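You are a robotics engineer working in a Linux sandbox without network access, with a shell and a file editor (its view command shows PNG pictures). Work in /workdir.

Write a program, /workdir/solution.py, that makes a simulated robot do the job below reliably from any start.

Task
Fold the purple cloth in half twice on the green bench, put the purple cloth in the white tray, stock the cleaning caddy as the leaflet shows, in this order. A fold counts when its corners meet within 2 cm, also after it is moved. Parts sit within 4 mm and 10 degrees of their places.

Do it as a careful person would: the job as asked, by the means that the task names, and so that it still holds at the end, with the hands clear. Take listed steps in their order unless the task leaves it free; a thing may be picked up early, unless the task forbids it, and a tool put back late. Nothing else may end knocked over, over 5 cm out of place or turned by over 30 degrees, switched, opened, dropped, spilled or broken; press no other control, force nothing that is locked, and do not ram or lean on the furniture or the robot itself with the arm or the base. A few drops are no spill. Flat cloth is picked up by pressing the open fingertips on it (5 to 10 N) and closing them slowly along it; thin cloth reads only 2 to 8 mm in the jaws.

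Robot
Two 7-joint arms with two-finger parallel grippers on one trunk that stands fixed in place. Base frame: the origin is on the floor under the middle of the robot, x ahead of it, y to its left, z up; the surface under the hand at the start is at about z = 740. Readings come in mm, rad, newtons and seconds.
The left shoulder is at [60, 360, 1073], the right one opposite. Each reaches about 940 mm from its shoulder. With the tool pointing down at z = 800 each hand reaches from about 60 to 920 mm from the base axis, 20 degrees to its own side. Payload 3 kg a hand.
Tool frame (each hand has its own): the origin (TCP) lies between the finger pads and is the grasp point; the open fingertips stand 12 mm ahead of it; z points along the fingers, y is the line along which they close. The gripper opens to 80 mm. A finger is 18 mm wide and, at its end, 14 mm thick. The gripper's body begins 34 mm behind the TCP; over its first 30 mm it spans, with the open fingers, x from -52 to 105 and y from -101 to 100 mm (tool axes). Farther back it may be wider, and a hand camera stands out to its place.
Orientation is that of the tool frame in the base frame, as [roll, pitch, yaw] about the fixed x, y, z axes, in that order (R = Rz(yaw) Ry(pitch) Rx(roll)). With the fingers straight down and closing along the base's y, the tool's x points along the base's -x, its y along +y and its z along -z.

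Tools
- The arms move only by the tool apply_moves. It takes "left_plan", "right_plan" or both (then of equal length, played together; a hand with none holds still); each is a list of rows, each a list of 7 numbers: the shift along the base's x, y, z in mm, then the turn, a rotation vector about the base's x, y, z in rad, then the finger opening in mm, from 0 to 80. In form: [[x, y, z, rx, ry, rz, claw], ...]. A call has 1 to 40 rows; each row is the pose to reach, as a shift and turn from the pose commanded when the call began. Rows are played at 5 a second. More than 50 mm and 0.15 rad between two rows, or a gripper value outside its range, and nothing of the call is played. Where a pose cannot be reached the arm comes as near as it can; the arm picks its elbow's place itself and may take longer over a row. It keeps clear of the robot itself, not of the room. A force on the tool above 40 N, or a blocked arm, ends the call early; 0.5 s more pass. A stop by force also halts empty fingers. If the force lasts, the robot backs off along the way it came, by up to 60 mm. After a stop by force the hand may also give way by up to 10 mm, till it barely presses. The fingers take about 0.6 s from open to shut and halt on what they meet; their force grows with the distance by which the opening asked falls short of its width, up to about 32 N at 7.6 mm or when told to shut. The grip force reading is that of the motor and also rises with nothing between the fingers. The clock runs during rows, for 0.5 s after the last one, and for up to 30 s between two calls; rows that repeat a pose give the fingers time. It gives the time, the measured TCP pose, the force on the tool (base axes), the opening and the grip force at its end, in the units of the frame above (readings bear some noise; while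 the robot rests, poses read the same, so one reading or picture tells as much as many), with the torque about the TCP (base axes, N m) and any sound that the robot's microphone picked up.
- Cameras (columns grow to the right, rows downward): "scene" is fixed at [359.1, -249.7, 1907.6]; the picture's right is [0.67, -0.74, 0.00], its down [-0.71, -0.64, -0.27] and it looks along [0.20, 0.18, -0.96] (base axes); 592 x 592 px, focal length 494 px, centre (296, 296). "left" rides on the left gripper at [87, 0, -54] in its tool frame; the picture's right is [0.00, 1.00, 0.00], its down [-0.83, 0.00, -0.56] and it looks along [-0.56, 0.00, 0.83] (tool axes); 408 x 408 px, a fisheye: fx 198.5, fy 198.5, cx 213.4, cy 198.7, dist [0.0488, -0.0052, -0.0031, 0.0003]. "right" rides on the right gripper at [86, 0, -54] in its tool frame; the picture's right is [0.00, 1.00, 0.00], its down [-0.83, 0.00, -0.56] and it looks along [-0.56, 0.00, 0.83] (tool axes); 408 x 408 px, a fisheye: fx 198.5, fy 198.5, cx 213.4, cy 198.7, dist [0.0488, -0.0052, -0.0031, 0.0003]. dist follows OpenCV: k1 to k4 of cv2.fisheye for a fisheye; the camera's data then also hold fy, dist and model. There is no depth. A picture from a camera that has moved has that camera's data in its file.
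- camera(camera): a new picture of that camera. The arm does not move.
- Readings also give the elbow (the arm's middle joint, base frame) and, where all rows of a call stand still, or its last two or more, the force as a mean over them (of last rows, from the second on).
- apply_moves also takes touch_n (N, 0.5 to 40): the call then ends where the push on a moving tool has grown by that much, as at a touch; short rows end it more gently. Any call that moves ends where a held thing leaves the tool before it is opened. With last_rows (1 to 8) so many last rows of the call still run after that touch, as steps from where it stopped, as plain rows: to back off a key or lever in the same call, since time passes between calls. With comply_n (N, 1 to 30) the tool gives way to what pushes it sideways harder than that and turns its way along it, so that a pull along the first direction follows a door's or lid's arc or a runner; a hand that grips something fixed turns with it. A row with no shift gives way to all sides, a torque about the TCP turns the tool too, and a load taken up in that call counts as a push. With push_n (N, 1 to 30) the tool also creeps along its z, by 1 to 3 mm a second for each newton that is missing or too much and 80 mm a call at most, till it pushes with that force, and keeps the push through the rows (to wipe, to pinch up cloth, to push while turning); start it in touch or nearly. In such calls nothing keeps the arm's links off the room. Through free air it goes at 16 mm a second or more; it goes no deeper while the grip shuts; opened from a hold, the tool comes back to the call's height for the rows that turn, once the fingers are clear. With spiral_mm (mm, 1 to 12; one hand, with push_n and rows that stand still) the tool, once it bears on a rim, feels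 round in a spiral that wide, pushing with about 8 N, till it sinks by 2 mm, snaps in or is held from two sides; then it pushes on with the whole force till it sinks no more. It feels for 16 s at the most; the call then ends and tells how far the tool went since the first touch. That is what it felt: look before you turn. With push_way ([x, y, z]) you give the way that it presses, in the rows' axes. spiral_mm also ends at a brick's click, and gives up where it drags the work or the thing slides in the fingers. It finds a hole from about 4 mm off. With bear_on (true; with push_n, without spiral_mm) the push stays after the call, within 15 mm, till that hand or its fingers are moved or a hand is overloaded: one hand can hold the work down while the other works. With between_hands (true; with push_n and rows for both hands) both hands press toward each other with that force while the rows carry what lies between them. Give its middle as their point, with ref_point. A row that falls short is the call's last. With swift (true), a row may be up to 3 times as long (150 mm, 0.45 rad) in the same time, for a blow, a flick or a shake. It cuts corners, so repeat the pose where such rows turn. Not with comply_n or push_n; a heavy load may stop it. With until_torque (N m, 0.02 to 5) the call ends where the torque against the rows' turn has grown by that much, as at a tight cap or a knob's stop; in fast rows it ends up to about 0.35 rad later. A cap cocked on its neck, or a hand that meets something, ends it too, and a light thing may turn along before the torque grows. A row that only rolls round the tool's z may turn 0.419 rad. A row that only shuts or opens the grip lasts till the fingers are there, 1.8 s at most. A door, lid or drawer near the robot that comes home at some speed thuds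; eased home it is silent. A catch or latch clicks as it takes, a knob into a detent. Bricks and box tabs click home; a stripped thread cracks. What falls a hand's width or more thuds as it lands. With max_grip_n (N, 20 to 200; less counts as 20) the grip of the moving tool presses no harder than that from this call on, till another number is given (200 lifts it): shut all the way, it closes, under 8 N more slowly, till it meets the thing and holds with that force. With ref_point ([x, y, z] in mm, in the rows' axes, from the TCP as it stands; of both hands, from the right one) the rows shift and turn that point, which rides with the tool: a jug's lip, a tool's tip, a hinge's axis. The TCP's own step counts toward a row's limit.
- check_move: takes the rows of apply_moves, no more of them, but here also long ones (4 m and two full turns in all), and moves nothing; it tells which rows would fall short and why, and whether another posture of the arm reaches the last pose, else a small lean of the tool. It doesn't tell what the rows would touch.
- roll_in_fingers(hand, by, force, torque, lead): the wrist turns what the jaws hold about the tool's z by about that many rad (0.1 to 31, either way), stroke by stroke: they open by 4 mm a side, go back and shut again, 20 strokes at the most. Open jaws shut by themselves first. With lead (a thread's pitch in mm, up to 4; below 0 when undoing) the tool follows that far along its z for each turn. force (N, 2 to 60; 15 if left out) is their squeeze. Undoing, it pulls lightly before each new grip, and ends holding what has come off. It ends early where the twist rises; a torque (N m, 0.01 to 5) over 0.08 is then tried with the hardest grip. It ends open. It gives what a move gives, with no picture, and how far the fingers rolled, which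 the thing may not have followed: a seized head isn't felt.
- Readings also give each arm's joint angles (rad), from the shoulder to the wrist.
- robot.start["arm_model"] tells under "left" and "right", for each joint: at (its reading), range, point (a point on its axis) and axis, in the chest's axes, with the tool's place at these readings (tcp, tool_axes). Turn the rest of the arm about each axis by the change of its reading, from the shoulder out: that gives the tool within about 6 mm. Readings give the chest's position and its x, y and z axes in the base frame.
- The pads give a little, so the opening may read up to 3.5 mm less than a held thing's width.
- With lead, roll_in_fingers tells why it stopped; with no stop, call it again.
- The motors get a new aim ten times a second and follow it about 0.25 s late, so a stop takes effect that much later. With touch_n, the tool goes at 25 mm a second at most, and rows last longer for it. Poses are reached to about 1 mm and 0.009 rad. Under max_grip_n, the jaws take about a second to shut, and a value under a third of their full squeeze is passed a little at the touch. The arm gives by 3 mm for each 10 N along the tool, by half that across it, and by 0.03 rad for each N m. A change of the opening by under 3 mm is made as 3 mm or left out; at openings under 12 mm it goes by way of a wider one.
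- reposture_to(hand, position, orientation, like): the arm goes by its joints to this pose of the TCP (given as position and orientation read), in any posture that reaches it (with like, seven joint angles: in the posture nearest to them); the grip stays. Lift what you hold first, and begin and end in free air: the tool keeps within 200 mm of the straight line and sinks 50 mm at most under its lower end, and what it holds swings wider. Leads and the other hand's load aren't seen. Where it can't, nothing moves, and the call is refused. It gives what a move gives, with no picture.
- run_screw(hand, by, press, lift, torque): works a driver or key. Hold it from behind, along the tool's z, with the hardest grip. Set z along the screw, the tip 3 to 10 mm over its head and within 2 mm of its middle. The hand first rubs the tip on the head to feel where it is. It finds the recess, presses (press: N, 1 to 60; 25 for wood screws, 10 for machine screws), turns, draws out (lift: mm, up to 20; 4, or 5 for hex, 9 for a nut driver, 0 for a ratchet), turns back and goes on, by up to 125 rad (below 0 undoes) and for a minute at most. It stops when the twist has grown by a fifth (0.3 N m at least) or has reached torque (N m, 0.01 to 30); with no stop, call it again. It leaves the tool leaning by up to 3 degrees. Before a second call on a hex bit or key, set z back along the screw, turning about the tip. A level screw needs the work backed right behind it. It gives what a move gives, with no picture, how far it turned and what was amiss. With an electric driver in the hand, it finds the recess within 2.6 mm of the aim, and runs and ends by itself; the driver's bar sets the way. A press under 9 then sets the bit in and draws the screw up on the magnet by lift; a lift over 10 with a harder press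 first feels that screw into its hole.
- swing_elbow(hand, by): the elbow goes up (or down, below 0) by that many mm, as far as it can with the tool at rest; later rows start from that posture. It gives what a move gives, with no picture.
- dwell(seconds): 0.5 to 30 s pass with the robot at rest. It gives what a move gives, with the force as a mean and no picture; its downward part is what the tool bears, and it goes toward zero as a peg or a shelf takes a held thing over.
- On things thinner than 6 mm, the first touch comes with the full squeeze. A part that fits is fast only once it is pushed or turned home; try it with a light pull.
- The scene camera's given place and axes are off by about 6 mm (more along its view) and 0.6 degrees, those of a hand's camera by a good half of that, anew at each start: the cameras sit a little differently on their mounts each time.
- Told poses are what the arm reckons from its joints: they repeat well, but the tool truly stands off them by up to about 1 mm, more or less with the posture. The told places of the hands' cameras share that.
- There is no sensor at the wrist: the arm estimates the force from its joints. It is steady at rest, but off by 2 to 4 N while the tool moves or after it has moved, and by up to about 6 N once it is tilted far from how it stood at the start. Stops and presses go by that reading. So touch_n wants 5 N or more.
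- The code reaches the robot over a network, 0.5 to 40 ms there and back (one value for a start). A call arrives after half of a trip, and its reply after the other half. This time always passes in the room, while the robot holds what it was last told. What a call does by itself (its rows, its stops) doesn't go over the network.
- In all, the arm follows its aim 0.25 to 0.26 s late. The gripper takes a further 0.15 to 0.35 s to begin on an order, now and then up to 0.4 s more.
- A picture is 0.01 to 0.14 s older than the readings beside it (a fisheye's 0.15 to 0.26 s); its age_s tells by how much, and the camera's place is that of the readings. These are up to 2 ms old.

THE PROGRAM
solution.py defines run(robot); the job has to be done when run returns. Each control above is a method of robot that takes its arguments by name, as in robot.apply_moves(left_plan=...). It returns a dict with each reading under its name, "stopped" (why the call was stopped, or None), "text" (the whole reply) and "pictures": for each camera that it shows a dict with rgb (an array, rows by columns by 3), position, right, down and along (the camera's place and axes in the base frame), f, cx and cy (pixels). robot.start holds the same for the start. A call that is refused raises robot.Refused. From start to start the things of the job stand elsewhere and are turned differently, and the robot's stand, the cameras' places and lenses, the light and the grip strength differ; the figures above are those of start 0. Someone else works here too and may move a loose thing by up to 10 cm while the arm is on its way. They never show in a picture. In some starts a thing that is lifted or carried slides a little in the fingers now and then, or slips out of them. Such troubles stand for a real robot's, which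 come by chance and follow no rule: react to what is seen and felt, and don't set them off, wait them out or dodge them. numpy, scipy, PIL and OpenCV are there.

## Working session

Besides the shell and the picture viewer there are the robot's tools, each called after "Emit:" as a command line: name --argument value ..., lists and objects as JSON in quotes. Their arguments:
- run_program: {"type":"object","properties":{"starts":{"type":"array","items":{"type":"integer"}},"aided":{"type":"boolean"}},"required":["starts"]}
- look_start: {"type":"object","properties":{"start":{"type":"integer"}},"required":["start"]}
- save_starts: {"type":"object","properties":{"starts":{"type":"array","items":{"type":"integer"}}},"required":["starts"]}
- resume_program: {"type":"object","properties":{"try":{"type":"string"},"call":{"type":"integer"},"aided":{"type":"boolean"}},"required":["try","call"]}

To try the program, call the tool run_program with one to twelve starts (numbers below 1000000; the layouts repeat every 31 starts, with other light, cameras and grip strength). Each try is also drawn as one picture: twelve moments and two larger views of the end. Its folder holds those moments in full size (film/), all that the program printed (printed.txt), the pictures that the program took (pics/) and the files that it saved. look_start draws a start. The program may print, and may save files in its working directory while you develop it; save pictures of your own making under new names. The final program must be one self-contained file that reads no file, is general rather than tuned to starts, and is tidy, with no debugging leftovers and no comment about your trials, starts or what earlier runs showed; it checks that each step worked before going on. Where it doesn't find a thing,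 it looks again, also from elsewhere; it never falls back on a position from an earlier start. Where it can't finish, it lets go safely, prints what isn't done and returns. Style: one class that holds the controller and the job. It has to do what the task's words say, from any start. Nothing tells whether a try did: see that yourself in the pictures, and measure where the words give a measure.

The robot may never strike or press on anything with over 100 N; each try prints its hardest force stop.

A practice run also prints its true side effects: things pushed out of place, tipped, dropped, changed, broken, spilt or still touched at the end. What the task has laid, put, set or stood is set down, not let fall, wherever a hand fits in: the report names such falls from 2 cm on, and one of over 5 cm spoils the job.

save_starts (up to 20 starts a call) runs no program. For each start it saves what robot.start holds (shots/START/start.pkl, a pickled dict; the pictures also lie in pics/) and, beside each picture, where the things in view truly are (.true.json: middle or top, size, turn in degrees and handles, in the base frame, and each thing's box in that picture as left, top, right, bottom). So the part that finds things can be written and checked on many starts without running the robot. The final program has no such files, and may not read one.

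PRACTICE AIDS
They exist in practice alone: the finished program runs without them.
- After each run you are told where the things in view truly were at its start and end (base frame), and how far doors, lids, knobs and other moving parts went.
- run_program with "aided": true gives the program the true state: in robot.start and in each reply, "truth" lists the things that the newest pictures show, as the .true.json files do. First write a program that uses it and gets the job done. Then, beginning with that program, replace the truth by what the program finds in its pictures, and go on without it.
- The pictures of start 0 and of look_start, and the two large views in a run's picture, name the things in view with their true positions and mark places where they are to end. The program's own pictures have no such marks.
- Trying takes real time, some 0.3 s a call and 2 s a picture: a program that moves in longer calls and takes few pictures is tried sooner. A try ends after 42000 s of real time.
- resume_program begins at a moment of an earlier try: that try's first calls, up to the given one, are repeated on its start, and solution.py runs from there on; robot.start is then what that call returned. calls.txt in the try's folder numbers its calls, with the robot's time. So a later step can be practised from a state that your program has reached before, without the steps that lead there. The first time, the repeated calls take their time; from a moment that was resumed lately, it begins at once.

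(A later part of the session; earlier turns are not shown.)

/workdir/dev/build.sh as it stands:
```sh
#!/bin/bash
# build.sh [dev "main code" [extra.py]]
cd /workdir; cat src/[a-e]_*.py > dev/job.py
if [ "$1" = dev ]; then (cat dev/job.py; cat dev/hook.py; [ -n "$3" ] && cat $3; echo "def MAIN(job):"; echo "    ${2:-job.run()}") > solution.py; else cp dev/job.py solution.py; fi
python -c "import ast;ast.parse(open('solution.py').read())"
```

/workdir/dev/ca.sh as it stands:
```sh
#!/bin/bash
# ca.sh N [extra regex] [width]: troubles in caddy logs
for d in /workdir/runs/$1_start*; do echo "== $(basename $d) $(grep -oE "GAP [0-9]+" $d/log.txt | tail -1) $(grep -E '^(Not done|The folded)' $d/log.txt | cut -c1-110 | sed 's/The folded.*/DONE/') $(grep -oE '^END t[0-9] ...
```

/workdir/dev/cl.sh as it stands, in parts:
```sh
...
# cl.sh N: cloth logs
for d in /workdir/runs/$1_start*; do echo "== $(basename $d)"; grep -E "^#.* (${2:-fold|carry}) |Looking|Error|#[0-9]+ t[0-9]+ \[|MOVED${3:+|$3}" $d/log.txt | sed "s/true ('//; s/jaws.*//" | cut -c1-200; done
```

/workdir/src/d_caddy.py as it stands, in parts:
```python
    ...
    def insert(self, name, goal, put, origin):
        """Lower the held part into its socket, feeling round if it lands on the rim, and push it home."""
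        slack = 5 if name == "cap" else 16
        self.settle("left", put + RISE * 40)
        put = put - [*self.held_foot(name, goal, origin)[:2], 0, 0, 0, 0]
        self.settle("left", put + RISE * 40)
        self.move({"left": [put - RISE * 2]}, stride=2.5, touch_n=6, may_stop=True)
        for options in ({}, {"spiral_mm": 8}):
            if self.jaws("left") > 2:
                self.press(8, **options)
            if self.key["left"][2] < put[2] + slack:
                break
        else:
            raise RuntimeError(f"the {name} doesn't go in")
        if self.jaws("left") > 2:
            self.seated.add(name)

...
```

Emit:
run_program --starts '[204,300,301,302,303,304,305,306,307,308,309,310]' --aided true

```text
start 204: the program ran to its end; ended at 545 s after 340 calls; force stops 0; side effects: none; picture: runs/080_start204/film.png
truly, at the start (base frame, mm): purple cloth middle [664.0, -63.0, 741.0], its own corners [[463.0, 91.0, 741.0], [508.0, -261.0, 741.0], [862.0, -212.0, 741.0], [818.0, 131.0, 741.0]], 100% lying open; green bench top [797.0, 283.0, 740.0], turned -90.0 degrees; tray top [643.0, -473.0, 744.0], turned -90.0 degrees; teal mister middle [640.0, 354.0, 794.0], turned -6.0 degrees; red dust blower middle [808.0, 303.0, 799.0], turned 22.0 degrees; yellow lens brush middle [667.0, 286.0, 792.0], turned -97.0 degrees; blue swab tube middle [744.0, 278.0, 781.0], turned 73.0 degrees; orange squeegee middle [637.0, 205.0, 771.0], turned -102.0 degrees; white mister cap middle [727.0, 435.0, 753.0], turned 176.0 degrees; brass thumb nut middle [547.0, 658.0, 753.0], turned -90.0 degrees; brass thumb nut middle [547.0, 578.0, 753.0], turned -90.0 degrees; brass thumb nut middle [599.0, 618.0, 753.0], turned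 -90.0 degrees; brass thumb nut middle [599.0, 538.0, 753.0], turned -90.0 degrees; clamp rest middle [652.0, 598.0, 746.0], turned -90.0 degrees; red frame middle [637.0, 833.0, 756.0], turned 180.0 degrees; white tray middle [643.0, -473.0, 755.0], turned -90.0 degrees
truly, at the end (base frame, mm): purple cloth middle [639.0, -480.0, 747.0], its own corners [[565.0, -386.0, 749.0], [564.0, -387.0, 745.0], [562.0, -391.0, 746.0], [562.0, -386.0, 748.0]], 26% lying open; green bench top [797.0, 283.0, 740.0], turned -90.0 degrees; tray top [643.0, -473.0, 744.0], turned -90.0 degrees; teal mister middle [548.0, 372.0, 802.0], turned -6.0 degrees; red dust blower middle [547.0, 320.0, 807.0], turned 22.0 degrees; yellow lens brush middle [547.0, 274.0, 800.0], turned -96.0 degrees; blue swab tube middle [547.0, 234.0, 789.0], turned 72.0 degrees; orange squeegee middle [548.0, 192.0, 779.0], turned -90.0 degrees; white mister cap middle [548.0, 372.0, 849.0], turned 180.0 degrees; cleaning caddy middle [547.0, 287.0, 757.0], turned -90.0 degrees; leaflet middle [998.0, 214.0, 873.0], turned -86.0 degrees; white tray middle [643.0, -473.0, 755.0], turned -90.0 degrees

start 300: the program ran to its end; ended at 530 s after 339 calls; force stops 0; side effects: none; picture: runs/080_start300/film.png
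truly, at the start (base frame, mm): purple cloth middle [691.0, -108.0, 741.0], its own corners [[490.0, 45.0, 741.0], [536.0, -307.0, 741.0], [889.0, -256.0, 741.0], [845.0, 87.0, 741.0]], 100% lying open; green bench top [797.0, 283.0, 740.0], turned -90.0 degrees; tray top [694.0, -483.0, 744.0], turned -82.0 degrees; teal mister middle [652.0, 431.0, 794.0], turned 52.0 degrees; red dust blower middle [751.0, 329.0, 799.0], turned 28.0 degrees; yellow lens brush middle [659.0, 266.0, 792.0], turned -91.0 degrees; blue swab tube middle [732.0, 422.0, 781.0], turned 33.0 degrees; orange squeegee middle [708.0, 196.0, 771.0], turned -77.0 degrees; white mister cap middle [833.0, 206.0, 753.0], turned 87.0 degrees; cleaning caddy middle [547.0, 288.0, 757.0], turned -90.0 degrees; brass thumb nut middle [599.0, 538.0, 753.0], turned -90.0 degrees; brass thumb nut middle [547.0, 578.0, 753.0], turned -90.0 degrees; white tray middle [694.0, -483.0, 755.0], turned -82.0 degrees; brass thumb nut middle [599.0, 618.0, 753.0], turned -90.0 degrees; clamp rest middle [652.0, 598.0, 746.0], turned -90.0 degrees; clear press plate middle [707.0, 598.0, 770.0], turned -90.0 degrees
truly, at the end (base frame, mm): purple cloth middle [691.0, -489.0, 749.0], its own corners [[596.0, -419.0, 751.0], [594.0, -418.0, 745.0], [592.0, -425.0, 747.0], [593.0, -418.0, 747.0]], 25% lying open; green bench top [797.0, 283.0, 740.0], turned -90.0 degrees; tray top [694.0, -483.0, 744.0], turned -82.0 degrees; teal mister middle [548.0, 374.0, 802.0], turned 52.0 degrees; red dust blower middle [548.0, 322.0, 807.0], turned 27.0 degrees; yellow lens brush middle [547.0, 275.0, 800.0], turned -91.0 degrees; blue swab tube middle [547.0, 235.0, 789.0], turned 34.0 degrees; orange squeegee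 middle [548.0, 194.0, 779.0], turned -90.0 degrees; white mister cap middle [548.0, 374.0, 849.0], turned 87.0 degrees; cleaning caddy middle [547.0, 288.0, 757.0], turned -90.0 degrees; leaflet middle [993.0, 288.0, 873.0], turned -82.0 degrees; white tray middle [694.0, -483.0, 755.0], turned -82.0 degrees

start 301: the program ran to its end; ended at 542 s after 348 calls; force stops 0; side effects: none; picture: runs/080_start301/film.png
truly, at the start (base frame, mm): purple cloth middle [691.0, -63.0, 741.0], its own corners [[489.0, 89.0, 741.0], [537.0, -263.0, 741.0], [890.0, -210.0, 741.0], [843.0, 132.0, 741.0]], 100% lying open; green bench top [797.0, 333.0, 740.0], turned -90.0 degrees; tray top [669.0, -413.0, 744.0], turned -84.0 degrees; teal mister middle [840.0, 410.0, 794.0], turned -136.0 degrees; red dust blower middle [723.0, 342.0, 799.0], turned 71.0 degrees; yellow lens brush middle [738.0, 400.0, 792.0], turned -89.0 degrees; blue swab tube middle [790.0, 273.0, 781.0], turned -101.0 degrees; orange squeegee middle [645.0, 278.0, 771.0], turned -59.0 degrees; white mister cap middle [689.0, 410.0, 753.0], turned -7.0 degrees; cleaning caddy middle [547.0, 338.0, 757.0], turned -90.0 degrees; white tray middle [669.0, -413.0, 755.0], turned -84.0 degrees; brass thumb nut middle [599.0, 588.0, 753.0], turned -90.0 degrees; brass thumb nut middle [547.0, 628.0, 753.0], turned -90.0 degrees
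truly, at the end (base frame, mm): purple cloth middle [666.0, -413.0, 748.0], its own corners [[570.0, -341.0, 751.0], [572.0, -342.0, 745.0], [567.0, -349.0, 747.0], [569.0, -341.0, 747.0]], 26% lying open; green bench top [797.0, 333.0, 740.0], turned -90.0 degrees; tray top [669.0, -413.0, 744.0], turned -84.0 degrees; teal mister middle [548.0, 423.0, 802.0], turned -136.0 degrees; red dust blower middle [548.0, 371.0, 807.0], turned 71.0 degrees; yellow lens brush middle [546.0, 325.0, 800.0], turned -90.0 degrees; blue swab tube middle [547.0, 286.0, 789.0], turned -101.0 degrees; orange squeegee middle [547.0, 243.0, 779.0], turned 89.0 degrees; white mister cap middle [548.0, 423.0, 849.0], turned -7.0 degrees; cleaning caddy middle [547.0, 338.0, 757.0], turned -90.0 degrees; leaflet middle [1011.0, 292.0, 873.0], turned -94.0 degrees; white tray middle [669.0, -413.0, 755.0], turned -84.0 degrees

start 302: the program ran to its end; ended at 528 s after 346 calls; force stops 0; side effects: none; picture: runs/080_start302/film.png
truly, at the start (base frame, mm): purple cloth middle [660.0, -149.0, 741.0], its own corners [[454.0, -3.0, 741.0], [512.0, -353.0, 741.0], [863.0, -290.0, 741.0], [807.0, 51.0, 741.0]], 100% lying open; green bench top [797.0, 233.0, 740.0], turned -90.0 degrees; tray top [692.0, -533.0, 744.0], turned -79.0 degrees; teal mister middle [754.0, 312.0, 794.0], turned -105.0 degrees; red dust blower middle [744.0, 117.0, 799.0], turned 34.0 degrees; yellow lens brush middle [665.0, 280.0, 792.0], turned -97.0 degrees; blue swab tube middle [686.0, 351.0, 781.0], turned 141.0 degrees; orange squeegee middle [713.0, 207.0, 771.0], turned -95.0 degrees; white mister cap middle [615.0, 181.0, 753.0], turned -37.0 degrees; cleaning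 caddy middle [547.0, 238.0, 757.0], turned -90.0 degrees; brass thumb nut middle [599.0, 488.0, 753.0], turned -90.0 degrees; brass thumb nut middle [547.0, 528.0, 753.0], turned -90.0 degrees; clear press plate middle [707.0, 548.0, 770.0], turned -90.0 degrees; clamp rest middle [652.0, 548.0, 746.0], turned -90.0 degrees; brass thumb nut middle [599.0, 568.0, 753.0], turned -90.0 degrees; leaflet middle [1015.0, 190.0, 873.0], turned -94.0 degrees
truly, at the end (base frame, mm): purple cloth middle [687.0, -520.0, 747.0], its own corners [[589.0, -455.0, 750.0], [590.0, -452.0, 745.0], [586.0, -456.0, 746.0], [586.0, -452.0, 748.0]], 26% lying open; green bench top [797.0, 233.0, 740.0], turned -90.0 degrees; tray top [692.0, -533.0, 744.0], turned -79.0 degrees; teal mister middle [547.0, 323.0, 802.0], turned -105.0 degrees; red dust blower middle [548.0, 271.0, 807.0], turned 33.0 degrees; yellow lens brush middle [547.0, 225.0, 800.0], turned -135.0 degrees; blue swab tube middle [547.0, 186.0, 789.0], turned 140.0 degrees; orange squeegee middle [546.0, 143.0, 779.0], turned -90.0 degrees; white mister cap middle [547.0, 323.0, 849.0], turned -33.0 degrees; cleaning caddy middle [547.0, 238.0, 757.0], turned -90.0 degrees; leaflet middle [1015.0, 190.0, 873.0], turned -94.0 degrees; white tray middle [692.0, -533.0, 755.0], turned -79.0 degrees

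start 303: the program ran to its end; ended at 551 s after 339 calls; force stops 0; side effects: none; picture: runs/080_start303/film.png
truly, at the start (base frame, mm): purple cloth middle [676.0, -98.0, 741.0], its own corners [[463.0, 38.0, 741.0], [538.0, -309.0, 741.0], [886.0, -229.0, 741.0], [813.0, 109.0, 741.0]], 100% lying open; green bench top [797.0, 283.0, 740.0], turned -90.0 degrees; tray top [626.0, -490.0, 744.0], turned -95.0 degrees; teal mister middle [812.0, 349.0, 794.0], turned -149.0 degrees; red dust blower middle [754.0, 262.0, 799.0], turned -73.0 degrees; yellow lens brush middle [692.0, 273.0, 792.0], turned -120.0 degrees; blue swab tube middle [712.0, 373.0, 781.0], turned 150.0 degrees; orange squeegee middle [766.0, 159.0, 771.0], turned -100.0 degrees; white mister cap middle [647.0, 227.0, 753.0], turned -178.0 degrees; cleaning caddy middle [547.0, 288.0, 757.0], turned -90.0 degrees; white tray middle [626.0, -490.0, 755.0], turned -95.0 degrees; brass thumb nut middle [599.0, 538.0, 753.0], turned -90.0 degrees; leaflet middle [966.0, 280.0, 873.0], turned -91.0 degrees
truly, at the end (base frame, mm): purple cloth middle [626.0, -482.0, 749.0], its own corners [[549.0, -394.0, 750.0], [548.0, -391.0, 745.0], [547.0, -393.0, 746.0], [545.0, -393.0, 748.0]], 25% lying open; green bench top [797.0, 283.0, 740.0], turned -90.0 degrees; tray top [626.0, -490.0, 744.0], turned -95.0 degrees; teal mister middle [552.0, 372.0, 802.0], turned -148.0 degrees; red dust blower middle [553.0, 319.0, 807.0], turned -73.0 degrees; yellow lens brush middle [553.0, 273.0, 800.0], turned -149.0 degrees; blue swab tube middle [554.0, 233.0, 789.0], turned 151.0 degrees; orange squeegee middle [554.0, 191.0, 779.0], turned -90.0 degrees; white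 mister cap middle [552.0, 372.0, 849.0], turned -178.0 degrees; cleaning caddy middle [553.0, 285.0, 757.0], turned -90.0 degrees; leaflet middle [966.0, 280.0, 873.0], turned -91.0 degrees; white tray middle [626.0, -490.0, 755.0], turned -95.0 degrees

start 304: the program ran to its end; ended at 669 s after 450 calls; force stops 0; side effects: none; picture: runs/080_start304/film.png
truly, at the start (base frame, mm): purple cloth middle [707.0, -37.0, 741.0], its own corners [[501.0, 110.0, 741.0], [558.0, -240.0, 741.0], [910.0, -180.0, 741.0], [855.0, 162.0, 741.0]], 100% lying open; green bench top [797.0, 333.0, 740.0], turned -90.0 degrees; tray top [745.0, -397.0, 744.0], turned -78.0 degrees; teal mister middle [734.0, 186.0, 794.0], turned 48.0 degrees; red dust blower middle [772.0, 468.0, 799.0], turned -41.0 degrees; yellow lens brush middle [687.0, 278.0, 792.0], turned -122.0 degrees; blue swab tube middle [680.0, 497.0, 781.0], turned 143.0 degrees; orange squeegee middle [791.0, 333.0, 771.0], turned -43.0 degrees; white mister cap middle [735.0, 337.0, 753.0], turned 118.0 degrees; cleaning caddy middle [547.0, 338.0, 757.0], turned -90.0 degrees; brass thumb nut middle [599.0, 588.0, 753.0], turned -90.0 degrees; white tray middle [745.0, -397.0, 755.0], turned -78.0 degrees; brass thumb nut middle [547.0, 628.0, 753.0], turned -90.0 degrees; clamp rest middle [652.0, 648.0, 746.0], turned -90.0 degrees; clear press plate middle [707.0, 648.0, 770.0], turned -90.0 degrees; brass thumb nut middle [599.0, 668.0, 753.0], turned -90.0 degrees
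truly, at the end (base frame, mm): purple cloth middle [738.0, -398.0, 747.0], its own corners [[637.0, -335.0, 749.0], [634.0, -342.0, 745.0], [632.0, -340.0, 747.0], [634.0, -335.0, 747.0]], 26% lying open; green bench top [797.0, 333.0, 740.0], turned -90.0 degrees; tray top [745.0, -397.0, 744.0], turned -78.0 degrees; teal mister middle [548.0, 423.0, 802.0], turned 66.0 degrees; red dust blower middle [547.0, 371.0, 807.0], turned -41.0 degrees; yellow lens brush middle [547.0, 326.0, 800.0], turned -121.0 degrees; blue swab tube middle [548.0, 285.0, 789.0], turned 144.0 degrees; orange squeegee middle [549.0, 243.0, 779.0], turned 90.0 degrees; white mister cap middle [548.0, 423.0, 849.0], turned 118.0 degrees; cleaning caddy middle [548.0, 338.0, 757.0], turned -90.0 degrees; leaflet middle [1001.0, 250.0, 873.0], turned -91.0 degrees; white tray middle [745.0, -397.0, 755.0], turned -78.0 degrees

start 305: the program ran to its end; ended at 540 s after 346 calls; force stops 0; side effects: none; picture: runs/080_start305/film.png
truly, at the start (base frame, mm): purple cloth middle [676.0, -153.0, 741.0], its own corners [[463.0, -16.0, 741.0], [537.0, -364.0, 741.0], [886.0, -285.0, 741.0], [813.0, 53.0, 741.0]], 100% lying open; green bench top [797.0, 233.0, 740.0], turned -90.0 degrees; tray top [606.0, -501.0, 744.0], turned -95.0 degrees; teal mister middle [834.0, 162.0, 794.0], turned 148.0 degrees; red dust blower middle [832.0, 327.0, 799.0], turned 109.0 degrees; yellow lens brush middle [755.0, 203.0, 792.0], turned -116.0 degrees; blue swab tube middle [680.0, 191.0, 781.0], turned -157.0 degrees; orange squeegee middle [694.0, 127.0, 771.0], turned -53.0 degrees; white mister cap middle [762.0, 110.0, 753.0], turned -123.0 degrees; cleaning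 caddy middle [547.0, 238.0, 757.0], turned -90.0 degrees; white tray middle [606.0, -501.0, 755.0], turned -95.0 degrees; brass thumb nut middle [599.0, 488.0, 753.0], turned -90.0 degrees
truly, at the end (base frame, mm): purple cloth middle [601.0, -508.0, 747.0], its own corners [[525.0, -416.0, 751.0], [521.0, -421.0, 745.0], [520.0, -419.0, 747.0], [522.0, -414.0, 747.0]], 26% lying open; green bench top [797.0, 233.0, 740.0], turned -90.0 degrees; tray top [606.0, -501.0, 744.0], turned -95.0 degrees; teal mister middle [547.0, 323.0, 802.0], turned 149.0 degrees; red dust blower middle [547.0, 270.0, 807.0], turned 110.0 degrees; yellow lens brush middle [546.0, 225.0, 800.0], turned -116.0 degrees; blue swab tube middle [548.0, 185.0, 789.0], turned -156.0 degrees; orange squeegee middle [546.0, 143.0, 779.0], turned 90.0 degrees; white mister cap middle [547.0, 323.0, 849.0], turned -125.0 degrees; cleaning caddy middle [547.0, 237.0, 757.0], turned -90.0 degrees; white tray middle [606.0, -501.0, 755.0], turned -95.0 degrees; leaflet middle [1017.0, 239.0, 873.0], turned -87.0 degrees

start 306: the program ran to its end; ended at 513 s after 326 calls; force stops 0; side effects: none; picture: runs/080_start306/film.png
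truly, at the start (base frame, mm): purple cloth middle [690.0, -97.0, 741.0], its own corners [[481.0, 45.0, 741.0], [546.0, -304.0, 741.0], [896.0, -234.0, 741.0], [832.0, 106.0, 741.0]], 100% lying open; green bench top [797.0, 283.0, 740.0], turned -90.0 degrees; tray top [622.0, -453.0, 744.0], turned -76.0 degrees; teal mister middle [822.0, 345.0, 794.0], turned -24.0 degrees; red dust blower middle [841.0, 250.0, 799.0], turned 45.0 degrees; yellow lens brush middle [751.0, 352.0, 792.0], turned -61.0 degrees; blue swab tube middle [647.0, 134.0, 781.0], turned -74.0 degrees; orange squeegee middle [702.0, 237.0, 771.0], turned -55.0 degrees; white mister cap middle [669.0, 350.0, 753.0], turned 142.0 degrees; cleaning caddy middle [547.0, 288.0, 757.0], turned -90.0 degrees; brass thumb nut middle [599.0, 538.0, 753.0], turned -90.0 degrees; white tray middle [622.0, -453.0, 755.0], turned -76.0 degrees; brass thumb nut middle [547.0, 578.0, 753.0], turned -90.0 degrees; clear press plate middle [707.0, 598.0, 770.0], turned -90.0 degrees; clamp rest middle [652.0, 598.0, 746.0], turned -90.0 degrees; brass thumb nut middle [599.0, 618.0, 753.0], turned -90.0 degrees
truly, at the end (base frame, mm): purple cloth middle [621.0, -454.0, 749.0], its own corners [[517.0, -395.0, 751.0], [520.0, -394.0, 745.0], [517.0, -398.0, 746.0], [516.0, -394.0, 747.0]], 25% lying open; green bench top [797.0, 283.0, 740.0], turned -90.0 degrees; tray top [622.0, -453.0, 744.0], turned -76.0 degrees; teal mister middle [548.0, 374.0, 802.0], turned -24.0 degrees; red dust blower middle [547.0, 321.0, 807.0], turned 45.0 degrees; yellow lens brush middle [547.0, 276.0, 800.0], turned -61.0 degrees; blue swab tube middle [548.0, 236.0, 789.0], turned -75.0 degrees; orange squeegee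 middle [548.0, 194.0, 779.0], turned 90.0 degrees; white mister cap middle [548.0, 374.0, 849.0], turned 138.0 degrees; cleaning caddy middle [547.0, 288.0, 757.0], turned -90.0 degrees; leaflet middle [1007.0, 233.0, 873.0], turned -95.0 degrees; white tray middle [622.0, -453.0, 755.0], turned -76.0 degrees

start 307: the program ran to its end; ended at 573 s after 359 calls; force stops 0; side effects: none; picture: runs/080_start307/film.png
truly, at the start (base frame, mm): purple cloth middle [680.0, -125.0, 741.0], its own corners [[468.0, 13.0, 741.0], [540.0, -335.0, 741.0], [889.0, -258.0, 741.0], [819.0, 80.0, 741.0]], 100% lying open; green bench top [797.0, 233.0, 740.0], turned -90.0 degrees; tray top [603.0, -483.0, 744.0], turned -92.0 degrees; teal mister middle [687.0, 419.0, 794.0], turned -3.0 degrees; red dust blower middle [722.0, 297.0, 799.0], turned -31.0 degrees; yellow lens brush middle [667.0, 151.0, 792.0], turned -63.0 degrees; blue swab tube middle [814.0, 133.0, 781.0], turned 176.0 degrees; orange squeegee middle [721.0, 115.0, 771.0], turned -41.0 degrees; white mister cap middle [853.0, 376.0, 753.0], turned 117.0 degrees; cleaning caddy middle [547.0, 238.0, 757.0], turned -90.0 degrees; brass thumb nut middle [599.0, 488.0, 753.0], turned -90.0 degrees; brass thumb nut middle [547.0, 528.0, 753.0], turned -90.0 degrees; brass thumb nut middle [599.0, 568.0, 753.0], turned -90.0 degrees; clamp rest middle [652.0, 548.0, 746.0], turned -90.0 degrees; clear press plate middle [707.0, 548.0, 770.0], turned -90.0 degrees; white tray middle [603.0, -483.0, 755.0], turned -92.0 degrees
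truly, at the end (base frame, mm): purple cloth middle [601.0, -482.0, 748.0], its own corners [[516.0, -395.0, 749.0], [517.0, -397.0, 745.0], [514.0, -404.0, 747.0], [515.0, -397.0, 748.0]], 25% lying open; green bench top [797.0, 233.0, 740.0], turned -90.0 degrees; tray top [603.0, -483.0, 744.0], turned -92.0 degrees; teal mister middle [547.0, 323.0, 802.0], turned -2.0 degrees; red dust blower middle [546.0, 272.0, 807.0], turned -32.0 degrees; yellow lens brush middle [546.0, 226.0, 800.0], turned -62.0 degrees; blue swab tube middle [546.0, 185.0, 789.0], turned -163.0 degrees; orange squeegee middle [547.0, 143.0, 779.0], turned 90.0 degrees; white mister cap middle [547.0, 323.0, 849.0], turned 117.0 degrees; cleaning caddy middle [547.0, 237.0, 757.0], turned -90.0 degrees; leaflet middle [1012.0, 68.0, 873.0], turned -85.0 degrees; white tray middle [603.0, -483.0, 755.0], turned -92.0 degrees

start 308: the program ran to its end; ended at 532 s after 341 calls; force stops 0; side effects: none; picture: runs/080_start308/film.png
truly, at the start (base frame, mm): purple cloth middle [676.0, -104.0, 741.0], its own corners [[485.0, 61.0, 741.0], [509.0, -293.0, 741.0], [865.0, -264.0, 741.0], [841.0, 81.0, 741.0]], 100% lying open; green bench top [797.0, 233.0, 740.0], turned -90.0 degrees; tray top [727.0, -497.0, 744.0], turned -96.0 degrees; teal mister middle [780.0, 172.0, 794.0], turned -4.0 degrees; red dust blower middle [698.0, 312.0, 799.0], turned -141.0 degrees; yellow lens brush middle [730.0, 240.0, 792.0], turned -128.0 degrees; blue swab tube middle [693.0, 193.0, 781.0], turned 106.0 degrees; orange squeegee middle [646.0, 119.0, 771.0], turned -80.0 degrees; white mister cap middle [691.0, 400.0, 753.0], turned 94.0 degrees; cleaning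 caddy middle [547.0, 238.0, 757.0], turned -90.0 degrees; brass thumb nut middle [599.0, 488.0, 753.0], turned -90.0 degrees; leaflet middle [982.0, 263.0, 873.0], turned -85.0 degrees; brass thumb nut middle [547.0, 528.0, 753.0], turned -90.0 degrees; clear press plate middle [707.0, 548.0, 770.0], turned -90.0 degrees; clamp rest middle [652.0, 548.0, 746.0], turned -90.0 degrees; brass thumb nut middle [599.0, 568.0, 753.0], turned -90.0 degrees
truly, at the end (base frame, mm): purple cloth middle [723.0, -502.0, 748.0], its own corners [[645.0, -411.0, 750.0], [647.0, -411.0, 745.0], [641.0, -417.0, 747.0], [645.0, -410.0, 747.0]], 26% lying open; green bench top [797.0, 233.0, 740.0], turned -90.0 degrees; tray top [727.0, -497.0, 744.0], turned -96.0 degrees; teal mister middle [548.0, 323.0, 802.0], turned -4.0 degrees; red dust blower middle [547.0, 270.0, 807.0], turned -140.0 degrees; yellow lens brush middle [547.0, 225.0, 800.0], turned -128.0 degrees; blue swab tube middle [546.0, 184.0, 789.0], turned 106.0 degrees; orange squeegee middle [547.0, 143.0, 779.0], turned -90.0 degrees; white mister cap middle [548.0, 323.0, 849.0], turned 94.0 degrees; cleaning caddy middle [547.0, 237.0, 757.0], turned -90.0 degrees; leaflet middle [982.0, 263.0, 873.0], turned -85.0 degrees; white tray middle [727.0, -497.0, 755.0], turned -96.0 degrees

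start 309: the program ran to its end; ended at 538 s after 340 calls; force stops 0; side effects: none; picture: runs/080_start309/film.png
truly, at the start (base frame, mm): purple cloth middle [691.0, -47.0, 741.0], its own corners [[478.0, 89.0, 741.0], [553.0, -258.0, 741.0], [901.0, -178.0, 741.0], [828.0, 160.0, 741.0]], 100% lying open; green bench top [797.0, 333.0, 740.0], turned -90.0 degrees; tray top [597.0, -398.0, 744.0], turned -94.0 degrees; teal mister middle [844.0, 350.0, 794.0], turned -128.0 degrees; red dust blower middle [742.0, 232.0, 799.0], turned 178.0 degrees; yellow lens brush middle [773.0, 388.0, 792.0], turned -111.0 degrees; blue swab tube middle [700.0, 448.0, 781.0], turned 133.0 degrees; orange squeegee middle [711.0, 344.0, 771.0], turned -60.0 degrees; white mister cap middle [812.0, 258.0, 753.0], turned -138.0 degrees; cleaning caddy middle [547.0, 338.0, 757.0], turned -90.0 degrees; brass thumb nut middle [599.0, 588.0, 753.0], turned -90.0 degrees; brass thumb nut middle [547.0, 628.0, 753.0], turned -90.0 degrees; white tray middle [597.0, -398.0, 755.0], turned -94.0 degrees; brass thumb nut middle [599.0, 668.0, 753.0], turned -90.0 degrees; clamp rest middle [652.0, 648.0, 746.0], turned -90.0 degrees
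truly, at the end (base frame, mm): purple cloth middle [595.0, -402.0, 748.0], its own corners [[516.0, -313.0, 750.0], [517.0, -312.0, 745.0], [515.0, -314.0, 746.0], [514.0, -312.0, 747.0]], 26% lying open; green bench top [797.0, 333.0, 740.0], turned -90.0 degrees; tray top [597.0, -398.0, 744.0], turned -94.0 degrees; teal mister middle [548.0, 424.0, 802.0], turned -128.0 degrees; red dust blower middle [547.0, 371.0, 807.0], turned 175.0 degrees; yellow lens brush middle [546.0, 326.0, 800.0], turned -112.0 degrees; blue swab tube middle [546.0, 286.0, 789.0], turned 132.0 degrees; orange squeegee middle [547.0, 243.0, 779.0], turned 90.0 degrees; white mister cap middle [548.0, 424.0, 849.0], turned -138.0 degrees; cleaning caddy middle [547.0, 338.0, 757.0], turned -90.0 degrees; leaflet middle [1014.0, 343.0, 873.0], turned -86.0 degrees; white tray middle [597.0, -398.0, 755.0], turned -94.0 degrees

start 310: the program ran to its end; ended at 516 s after 331 calls; force stops 0; side effects: none; picture: runs/080_start310/film.png
truly, at the start (base frame, mm): purple cloth middle [683.0, -84.0, 741.0], its own corners [[472.0, 55.0, 741.0], [542.0, -293.0, 741.0], [891.0, -219.0, 741.0], [823.0, 120.0, 741.0]], 100% lying open; green bench top [797.0, 283.0, 740.0], turned -90.0 degrees; tray top [625.0, -454.0, 744.0], turned -109.0 degrees; teal mister middle [757.0, 320.0, 794.0], turned -142.0 degrees; red dust blower middle [660.0, 394.0, 799.0], turned 12.0 degrees; yellow lens brush middle [721.0, 376.0, 792.0], turned -72.0 degrees; blue swab tube middle [675.0, 146.0, 781.0], turned 41.0 degrees; orange squeegee middle [726.0, 232.0, 771.0], turned -53.0 degrees; white mister cap middle [857.0, 288.0, 753.0], turned 81.0 degrees; brass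 thumb nut middle [547.0, 658.0, 753.0], turned -90.0 degrees; brass thumb nut middle [547.0, 578.0, 753.0], turned -90.0 degrees; brass thumb nut middle [599.0, 618.0, 753.0], turned -90.0 degrees; brass thumb nut middle [599.0, 538.0, 753.0], turned -90.0 degrees; red frame middle [637.0, 833.0, 756.0], turned 180.0 degrees; clamp rest middle [652.0, 598.0, 746.0], turned -90.0 degrees; white tray middle [625.0, -454.0, 755.0], turned -109.0 degrees
truly, at the end (base frame, mm): purple cloth middle [619.0, -457.0, 748.0], its own corners [[568.0, -350.0, 750.0], [567.0, -349.0, 745.0], [561.0, -353.0, 747.0], [567.0, -348.0, 747.0]], 26% lying open; green bench top [797.0, 283.0, 740.0], turned -90.0 degrees; tray top [625.0, -454.0, 744.0], turned -109.0 degrees; teal mister middle [547.0, 371.0, 802.0], turned -142.0 degrees; red dust blower middle [546.0, 319.0, 807.0], turned 13.0 degrees; yellow lens brush middle [546.0, 273.0, 800.0], turned -72.0 degrees; blue swab tube middle [547.0, 233.0, 789.0], turned 41.0 degrees; orange squeegee middle [547.0, 191.0, 779.0], turned 90.0 degrees; white mister cap middle [547.0, 371.0, 849.0], turned 80.0 degrees; cleaning caddy middle [547.0, 285.0, 757.0], turned -90.0 degrees; leaflet middle [994.0, 174.0, 873.0], turned -90.0 degrees; white tray middle [625.0, -454.0, 755.0], turned -109.0 degrees
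```

```bash
cd /workdir && bash dev/build.sh; bash dev/ca.sh 080 "" 200 8; for d in runs/080_start*; do echo "$(basename $d) $(grep '   edge' $d/log.txt | awk '{printf "%s ",$NF}') | $(grep ' take ' $d/log.txt | grep -v plan_ | wc -l) takes"; done
```

```text
== 080_start204 GAP 7 DONE END t545 real 952 surveys 8
== 080_start300 GAP 8 DONE END t530 real 939 surveys 8
== 080_start301 GAP 9 DONE END t542 real 899 surveys 8
== 080_start302 GAP 6 DONE END t528 real 860 surveys 8
== 080_start303 GAP 6 DONE END t551 real 938 surveys 8
 MOVED #324 insert:squeegee red dust blower [548. 321. 807.] -> [553. 319. 807.] 0
 MOVED #324 insert:squeegee yellow lens brush [548. 275. 800.] -> [553. 273. 800.] 0
 MOVED #324 insert:squeegee blue swab tube [548. 235. 789.] -> [554. 233. 789.] 0
 MOVED #324 insert:squeegee cleaning caddy [547. 287. 757.] -> [553. 286. 757.] 0
== 080_start304 GAP 9 DONE END t670 real 1055 surveys 11
 SLID #140 mister [-1.5 0.3 21.6] [-26. 1.6 75.8] 23
 #141 t253 ['the held thing left the tool'] ('l', [732.3, 186.3, 871.8], [1.0, -0.7, -0.8], 0.0)
== 080_start305 GAP 9 DONE END t540 real 936 surveys 8
 SLID #324 squeegee [-0.7 1.3 14. ] [-2.5 -0.6 14.4] 0
== 080_start306 GAP 7 DONE END t513 real 904 surveys 8
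== 080_start307 GAP 9 DONE END t573 real 1074 surveys 8
== 080_start308 GAP 9 DONE END t532 real 927 surveys 8
== 080_start309 GAP 5 DONE END t538 real 938 surveys 8
== 080_start310 GAP 8 DONE END t516 real 897 surveys 8
 SLID #311 squeegee [-1.9 -1.7 15.4] [-0.7 0.7 15.6] 0
080_start204 453.0 451.5 451.0 449.5 449.0 449.75 449.25 449.0  | 6 takes
080_start300 447.5 448.0 447.5 447.25 447.25 447.5 447.75 447.5  | 6 takes
080_start301 449.0 448.0 448.5 447.75 447.75 448.0 447.75 447.5  | 6 takes
080_start302 448.5 447.5 447.5 447.25 447.0 447.5 447.5 447.0  | 6 takes
080_start303 450.0 449.0 448.5 448.0 447.75 448.25 448.0 447.75  | 6 takes
080_start304 446.5 447.0 446.5 447.5 447.75 448.0 448.0 447.25 447.0  | 9 takes
080_start305 448.0 447.5 447.0 446.75 447.0 446.75 446.5 446.5  | 6 takes
080_start306 446.5 447.0 447.0 447.25 447.25 447.75 446.75 446.5  | 6 takes
080_start307 448.5 448.0 448.5 448.0 448.0 447.75 447.75 447.75  | 6 takes
080_start308 449.5 449.0 448.0 448.0 448.0 448.0 447.5 447.25  | 6 takes
080_start309 449.0 447.5 448.0 447.75 448.0 448.0 447.25 447.0  | 6 takes
080_start310 447.0 447.0 447.0 447.0 447.0 447.0 446.75 446.75  | 6 takes
```

```bash
cd /workdir && grep -n -A16 "plan_transfer squeegee" runs/080_start303/log.txt | cut -c1-330; for d in runs/080_start*; do echo "$(basename $d) $(grep -E 'take squeegee|held_foot squeegee' $d/log.txt | sed -E 's/ +/ /g; s/^#[0-9]+ t[0-9]+ //' | tr '\n' ' ' | cut -c1-220)"; done
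```

```text
86:#306 t490 plan_transfer squeegee take [766.5 159.6 774.  168.7   0.    0. ] put [547.8 193.5 782.  180.1   0.    0. ] carry z [799, 799, 810, 822, 822] | true ([766, 159, 771], -100.0, 0)
87-#315 t503 take squeegee [-0.1  0.   0.6] | true ([766, 159, 771], -100.0, 0) jaws 51.3 79.9
88-#318 t508 held_foot squeegee [ 0.4  2.2 39.1] | true ([548, 195, 818], -90.0, 1)
89-   #321 t512 ['stopped in row 11 (left hand): TOUCH'] ('l', [548.4, 191.8, 815.2], [-1.1, 0.2, -0.8], 51.3)
90-   #324 t534 ['the left tool went since the first touch: [6.2, -1.2, -0.1]'] ('l', [553.9, 190.3, 794.5], [-1.7, 4.9, 7.6], 51.3)
91-   MOVED #324 insert:squeegee red dust blower [548. 321. 807.] -> [553. 319. 807.] 0
92-   MOVED #324 insert:squeegee yellow lens brush [548. 275. 800.] -> [553. 273. 800.] 0
93-   MOVED #324 insert:squeegee blue swab tube [548. 235. 789.] -> [554. 233. 789.] 0
94-   MOVED #324 insert:squeegee cleaning caddy [547. 287. 757.] -> [553. 286. 757.] 0
95-#325 t534 insert squeegee None | true ([554, 191, 779], -90.0, 0)
96-#328 t539 transfer squeegee None | true ([554, 191, 779], -90.0, 0)
97-#339 t551 survey  caddy err [0.2 0.9 0.6] back 873/870.0 clutter 2142 stocked 6
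98-The folded cloth lies in the tray and the caddy is stocked.
99-END t551 real 938 {'mister': ([552, 372, 802], -148.0, 0), 'cap': ([552, 372, 849], -178.0, 0), 'blower': ([553, 319, 807], -73.0, 0), 'brush': ([553, 273, 800], -149.0, 0), 'swab tube': ([554, 233, 789], 151.0, 0), 'squeegee': ([554, 191, 779], -90.0, 0), 'caddy': ([553, 285, 757], -90.0, 0), 'cloth': ('[[549 -394 750] [548 
080_start204 take squeegee [-0.3 -0. -0.1] | true ([637, 205, 771], -102.0, 0) jaws 52.0 80.0 held_foot squeegee [-0.1 -0.2 40.1] | true ([547, 192, 819], -90.0, 0) 
080_start300 take squeegee [-0.1 -0. 0.2] | true ([708, 196, 771], -77.0, 0) jaws 52.0 79.9 held_foot squeegee [-0.4 -0.4 39.1] | true ([547, 193, 818], -90.0, 0) 
080_start301 take squeegee [ 0.2 0. -0.2] | true ([644, 277, 771], -59.0, 0) jaws 51.6 80.0 held_foot squeegee [ 0.4 0.2 40.5] | true ([547, 243, 820], 89.0, 1) 
080_start302 take squeegee [-0.2 0. 0.3] | true ([713, 207, 771], -95.0, 0) jaws 51.5 80.0 held_foot squeegee [-0.1 1.5 39.8] | true ([547, 145, 819], -90.0, 0) 
080_start303 take squeegee [-0.1 0. 0.6] | true ([766, 159, 771], -100.0, 0) jaws 51.3 79.9 held_foot squeegee [ 0.4 2.2 39.1] | true ([548, 195, 818], -90.0, 1) 
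080_start304 take squeegee [-0.3 0. -0.1] | true ([791, 332, 771], -43.0, 0) jaws 51.1 79.4 held_foot squeegee [-0.4 1.4 39.7] | true ([548, 244, 819], 90.0, 0) 
080_start305 take squeegee [ 0.2 -0. -0.5] | true ([694, 127, 771], -53.0, 0) jaws 51.1 80.1 held_foot squeegee [-0.3 3.2 40.7] | true ([547, 146, 820], 91.0, 0) 
080_start306 take squeegee [-0.1 -0. 0.2] | true ([702, 237, 771], -55.0, 0) jaws 51.2 80.0 held_foot squeegee [-0.6 1.2 39.7] | true ([547, 195, 819], 90.0, 0) 
080_start307 take squeegee [0. 0. 0.1] | true ([721, 115, 771], -41.0, 0) jaws 51.2 79.8 held_foot squeegee [-0.1 1.4 40.2] | true ([546, 144, 819], 90.0, 0) 
080_start308 take squeegee [-0.1 0. -0. ] | true ([645, 119, 771], -81.0, 0) jaws 52.1 80.0 held_foot squeegee [ 0.3 0. 40. ] | true ([547, 143, 819], -89.0, 0) 
080_start309 take squeegee [ 0. 0. -0.7] | true ([711, 344, 771], -60.0, 0) jaws 52.1 80.0 held_foot squeegee [ 0.5 0.9 41.4] | true ([547, 244, 821], 90.0, 0) 
080_start310 take squeegee [-0.2 -0. 0.2] | true ([726, 232, 771], -53.0, 0) jaws 51.5 80.0 held_foot squeegee [ 0.2 2.2 39.4] | true ([547, 193, 818], 89.0, 0) 
```

```bash
cd /workdir && grep -l "" runs/0[6-8]*_start*/log.txt | wc -l; grep -B1 -A1 "since the first touch" runs/06[5-9]*_start*/log.txt runs/0[7-8]*_start*/log.txt | sed -E 's/runs\///; s/\/log.txt//; s/ +/ /g; s/stopped in row [0-9]+ \(left hand\)://' | cut -c1-200 | head -60; grep -o '"name": "goal[^"]*"\|"goal[a-z_]*"' -rh shots/0/ | sort | uniq -c
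```

```text
62
068_start14- #299 t476 [' TOUCH'] ('l', [548.8, 291.9, 839.9], [0.3, -0.4, -0.3], 23.4)
068_start14: #302 t483 ['the left tool went since the first touch: [-1.2, -1.9, -26.0]', ' it sank and bears again, or is held from two sides'] ('l', [547.8, 289.7, 814.0], [0.6, 0.2, 0.8], 23.4)
068_start14-#303 t484 insert swab tube None | true ([548, 287, 789], 33.0, 1)
--
069_start2- #634 t1025 [' TOUCH'] ('l', [549.0, 319.6, 868.4], [-0.7, -2.4, -0.1], 2.8)
069_start2: #637 t1045 ['the left tool went since the first touch: [-3.8, 3.3, -1.2]'] ('l', [545.9, 323.5, 866.5], [1.7, -1.1, 6.6], 2.8)
069_start2- #641 t1052 [' TOUCH'] ('l', [518.9, 55.4, 857.8], [0.2, -1.1, 1.9], 2.8)
--
073_start6- #749 t1141 [' TOUCH'] ('l', [549.5, 294.0, 839.6], [-0.1, 0.3, -0.3], 23.6)
073_start6: #752 t1160 ['the left tool went since the first touch: [-1.2, -5.9, -0.2]'] ('l', [547.9, 288.1, 839.3], [1.2, 0.7, 8.2], 23.6)
073_start6- #757 t1169 [' TOUCH'] ('l', [618.3, 280.8, 805.6], [1.3, 1.3, -0.7], 23.6)
--
073_start6- #785 t1208 [' TOUCH'] ('l', [548.0, 293.8, 839.9], [1.1, -0.5, -0.7], 23.6)
073_start6: #788 t1228 ['the left tool went since the first touch: [-2.2, -6.7, -2.9]'] ('l', [545.8, 287.0, 836.9], [-1.6, -2.2, 2.1], 23.2)
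073_start6- #793 t1236 [' TOUCH'] ('l', [618.4, 280.0, 805.7], [-0.2, -0.6, 0.5], 23.2)
--
075_start3- #1334 t1994 ['hardest press of base, trunk or arm so far: 46 N'] ('l', [548.2, 241.1, 814.5], [-1.1, -0.5, 2.6], 51.5)
075_start3: #1335 t1999 ['the left tool went since the first touch: [0.2, -0.9, -20.1]', 'hardest press of base, trunk or arm so far: 46 N', ' it sank and bears again, or is held from two sides'] ('l'
075_start3- #1336 t1999 ['hardest press of base, trunk or arm so far: 46 N'] ('l', [548.8, 240.1, 795.2], [-0.9, -0.1, 3.0], 51.5)
--
080_start303- #321 t512 [' TOUCH'] ('l', [548.4, 191.8, 815.2], [-1.1, 0.2, -0.8], 51.3)
080_start303: #324 t534 ['the left tool went since the first touch: [6.2, -1.2, -0.1]'] ('l', [553.9, 190.3, 794.5], [-1.7, 4.9, 7.6], 51.3)
080_start303- MOVED #324 insert:squeegee red dust blower [548. 321. 807.] -> [553. 319. 807.] 0
```

```bash
cd /workdir && python - <<'E'
f='src/d_caddy.py'; s=open(f).read(); a='for options in ({}, {"spiral_mm": 8}):'
assert s.count(a)==1
open(f,'w').write(s.replace(a,'for options in ({}, {}, {"spiral_mm": 8}):'))
E
bash dev/build.sh; grep -c "development" solution.py; tail -5 solution.py; md5sum solution.py
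```

```text
0
        print("The folded cloth lies in the tray and the caddy is stocked.")


def run(robot):
    Job(robot).run()
d80584eee9edc66c4957eee00131c457  solution.py
```

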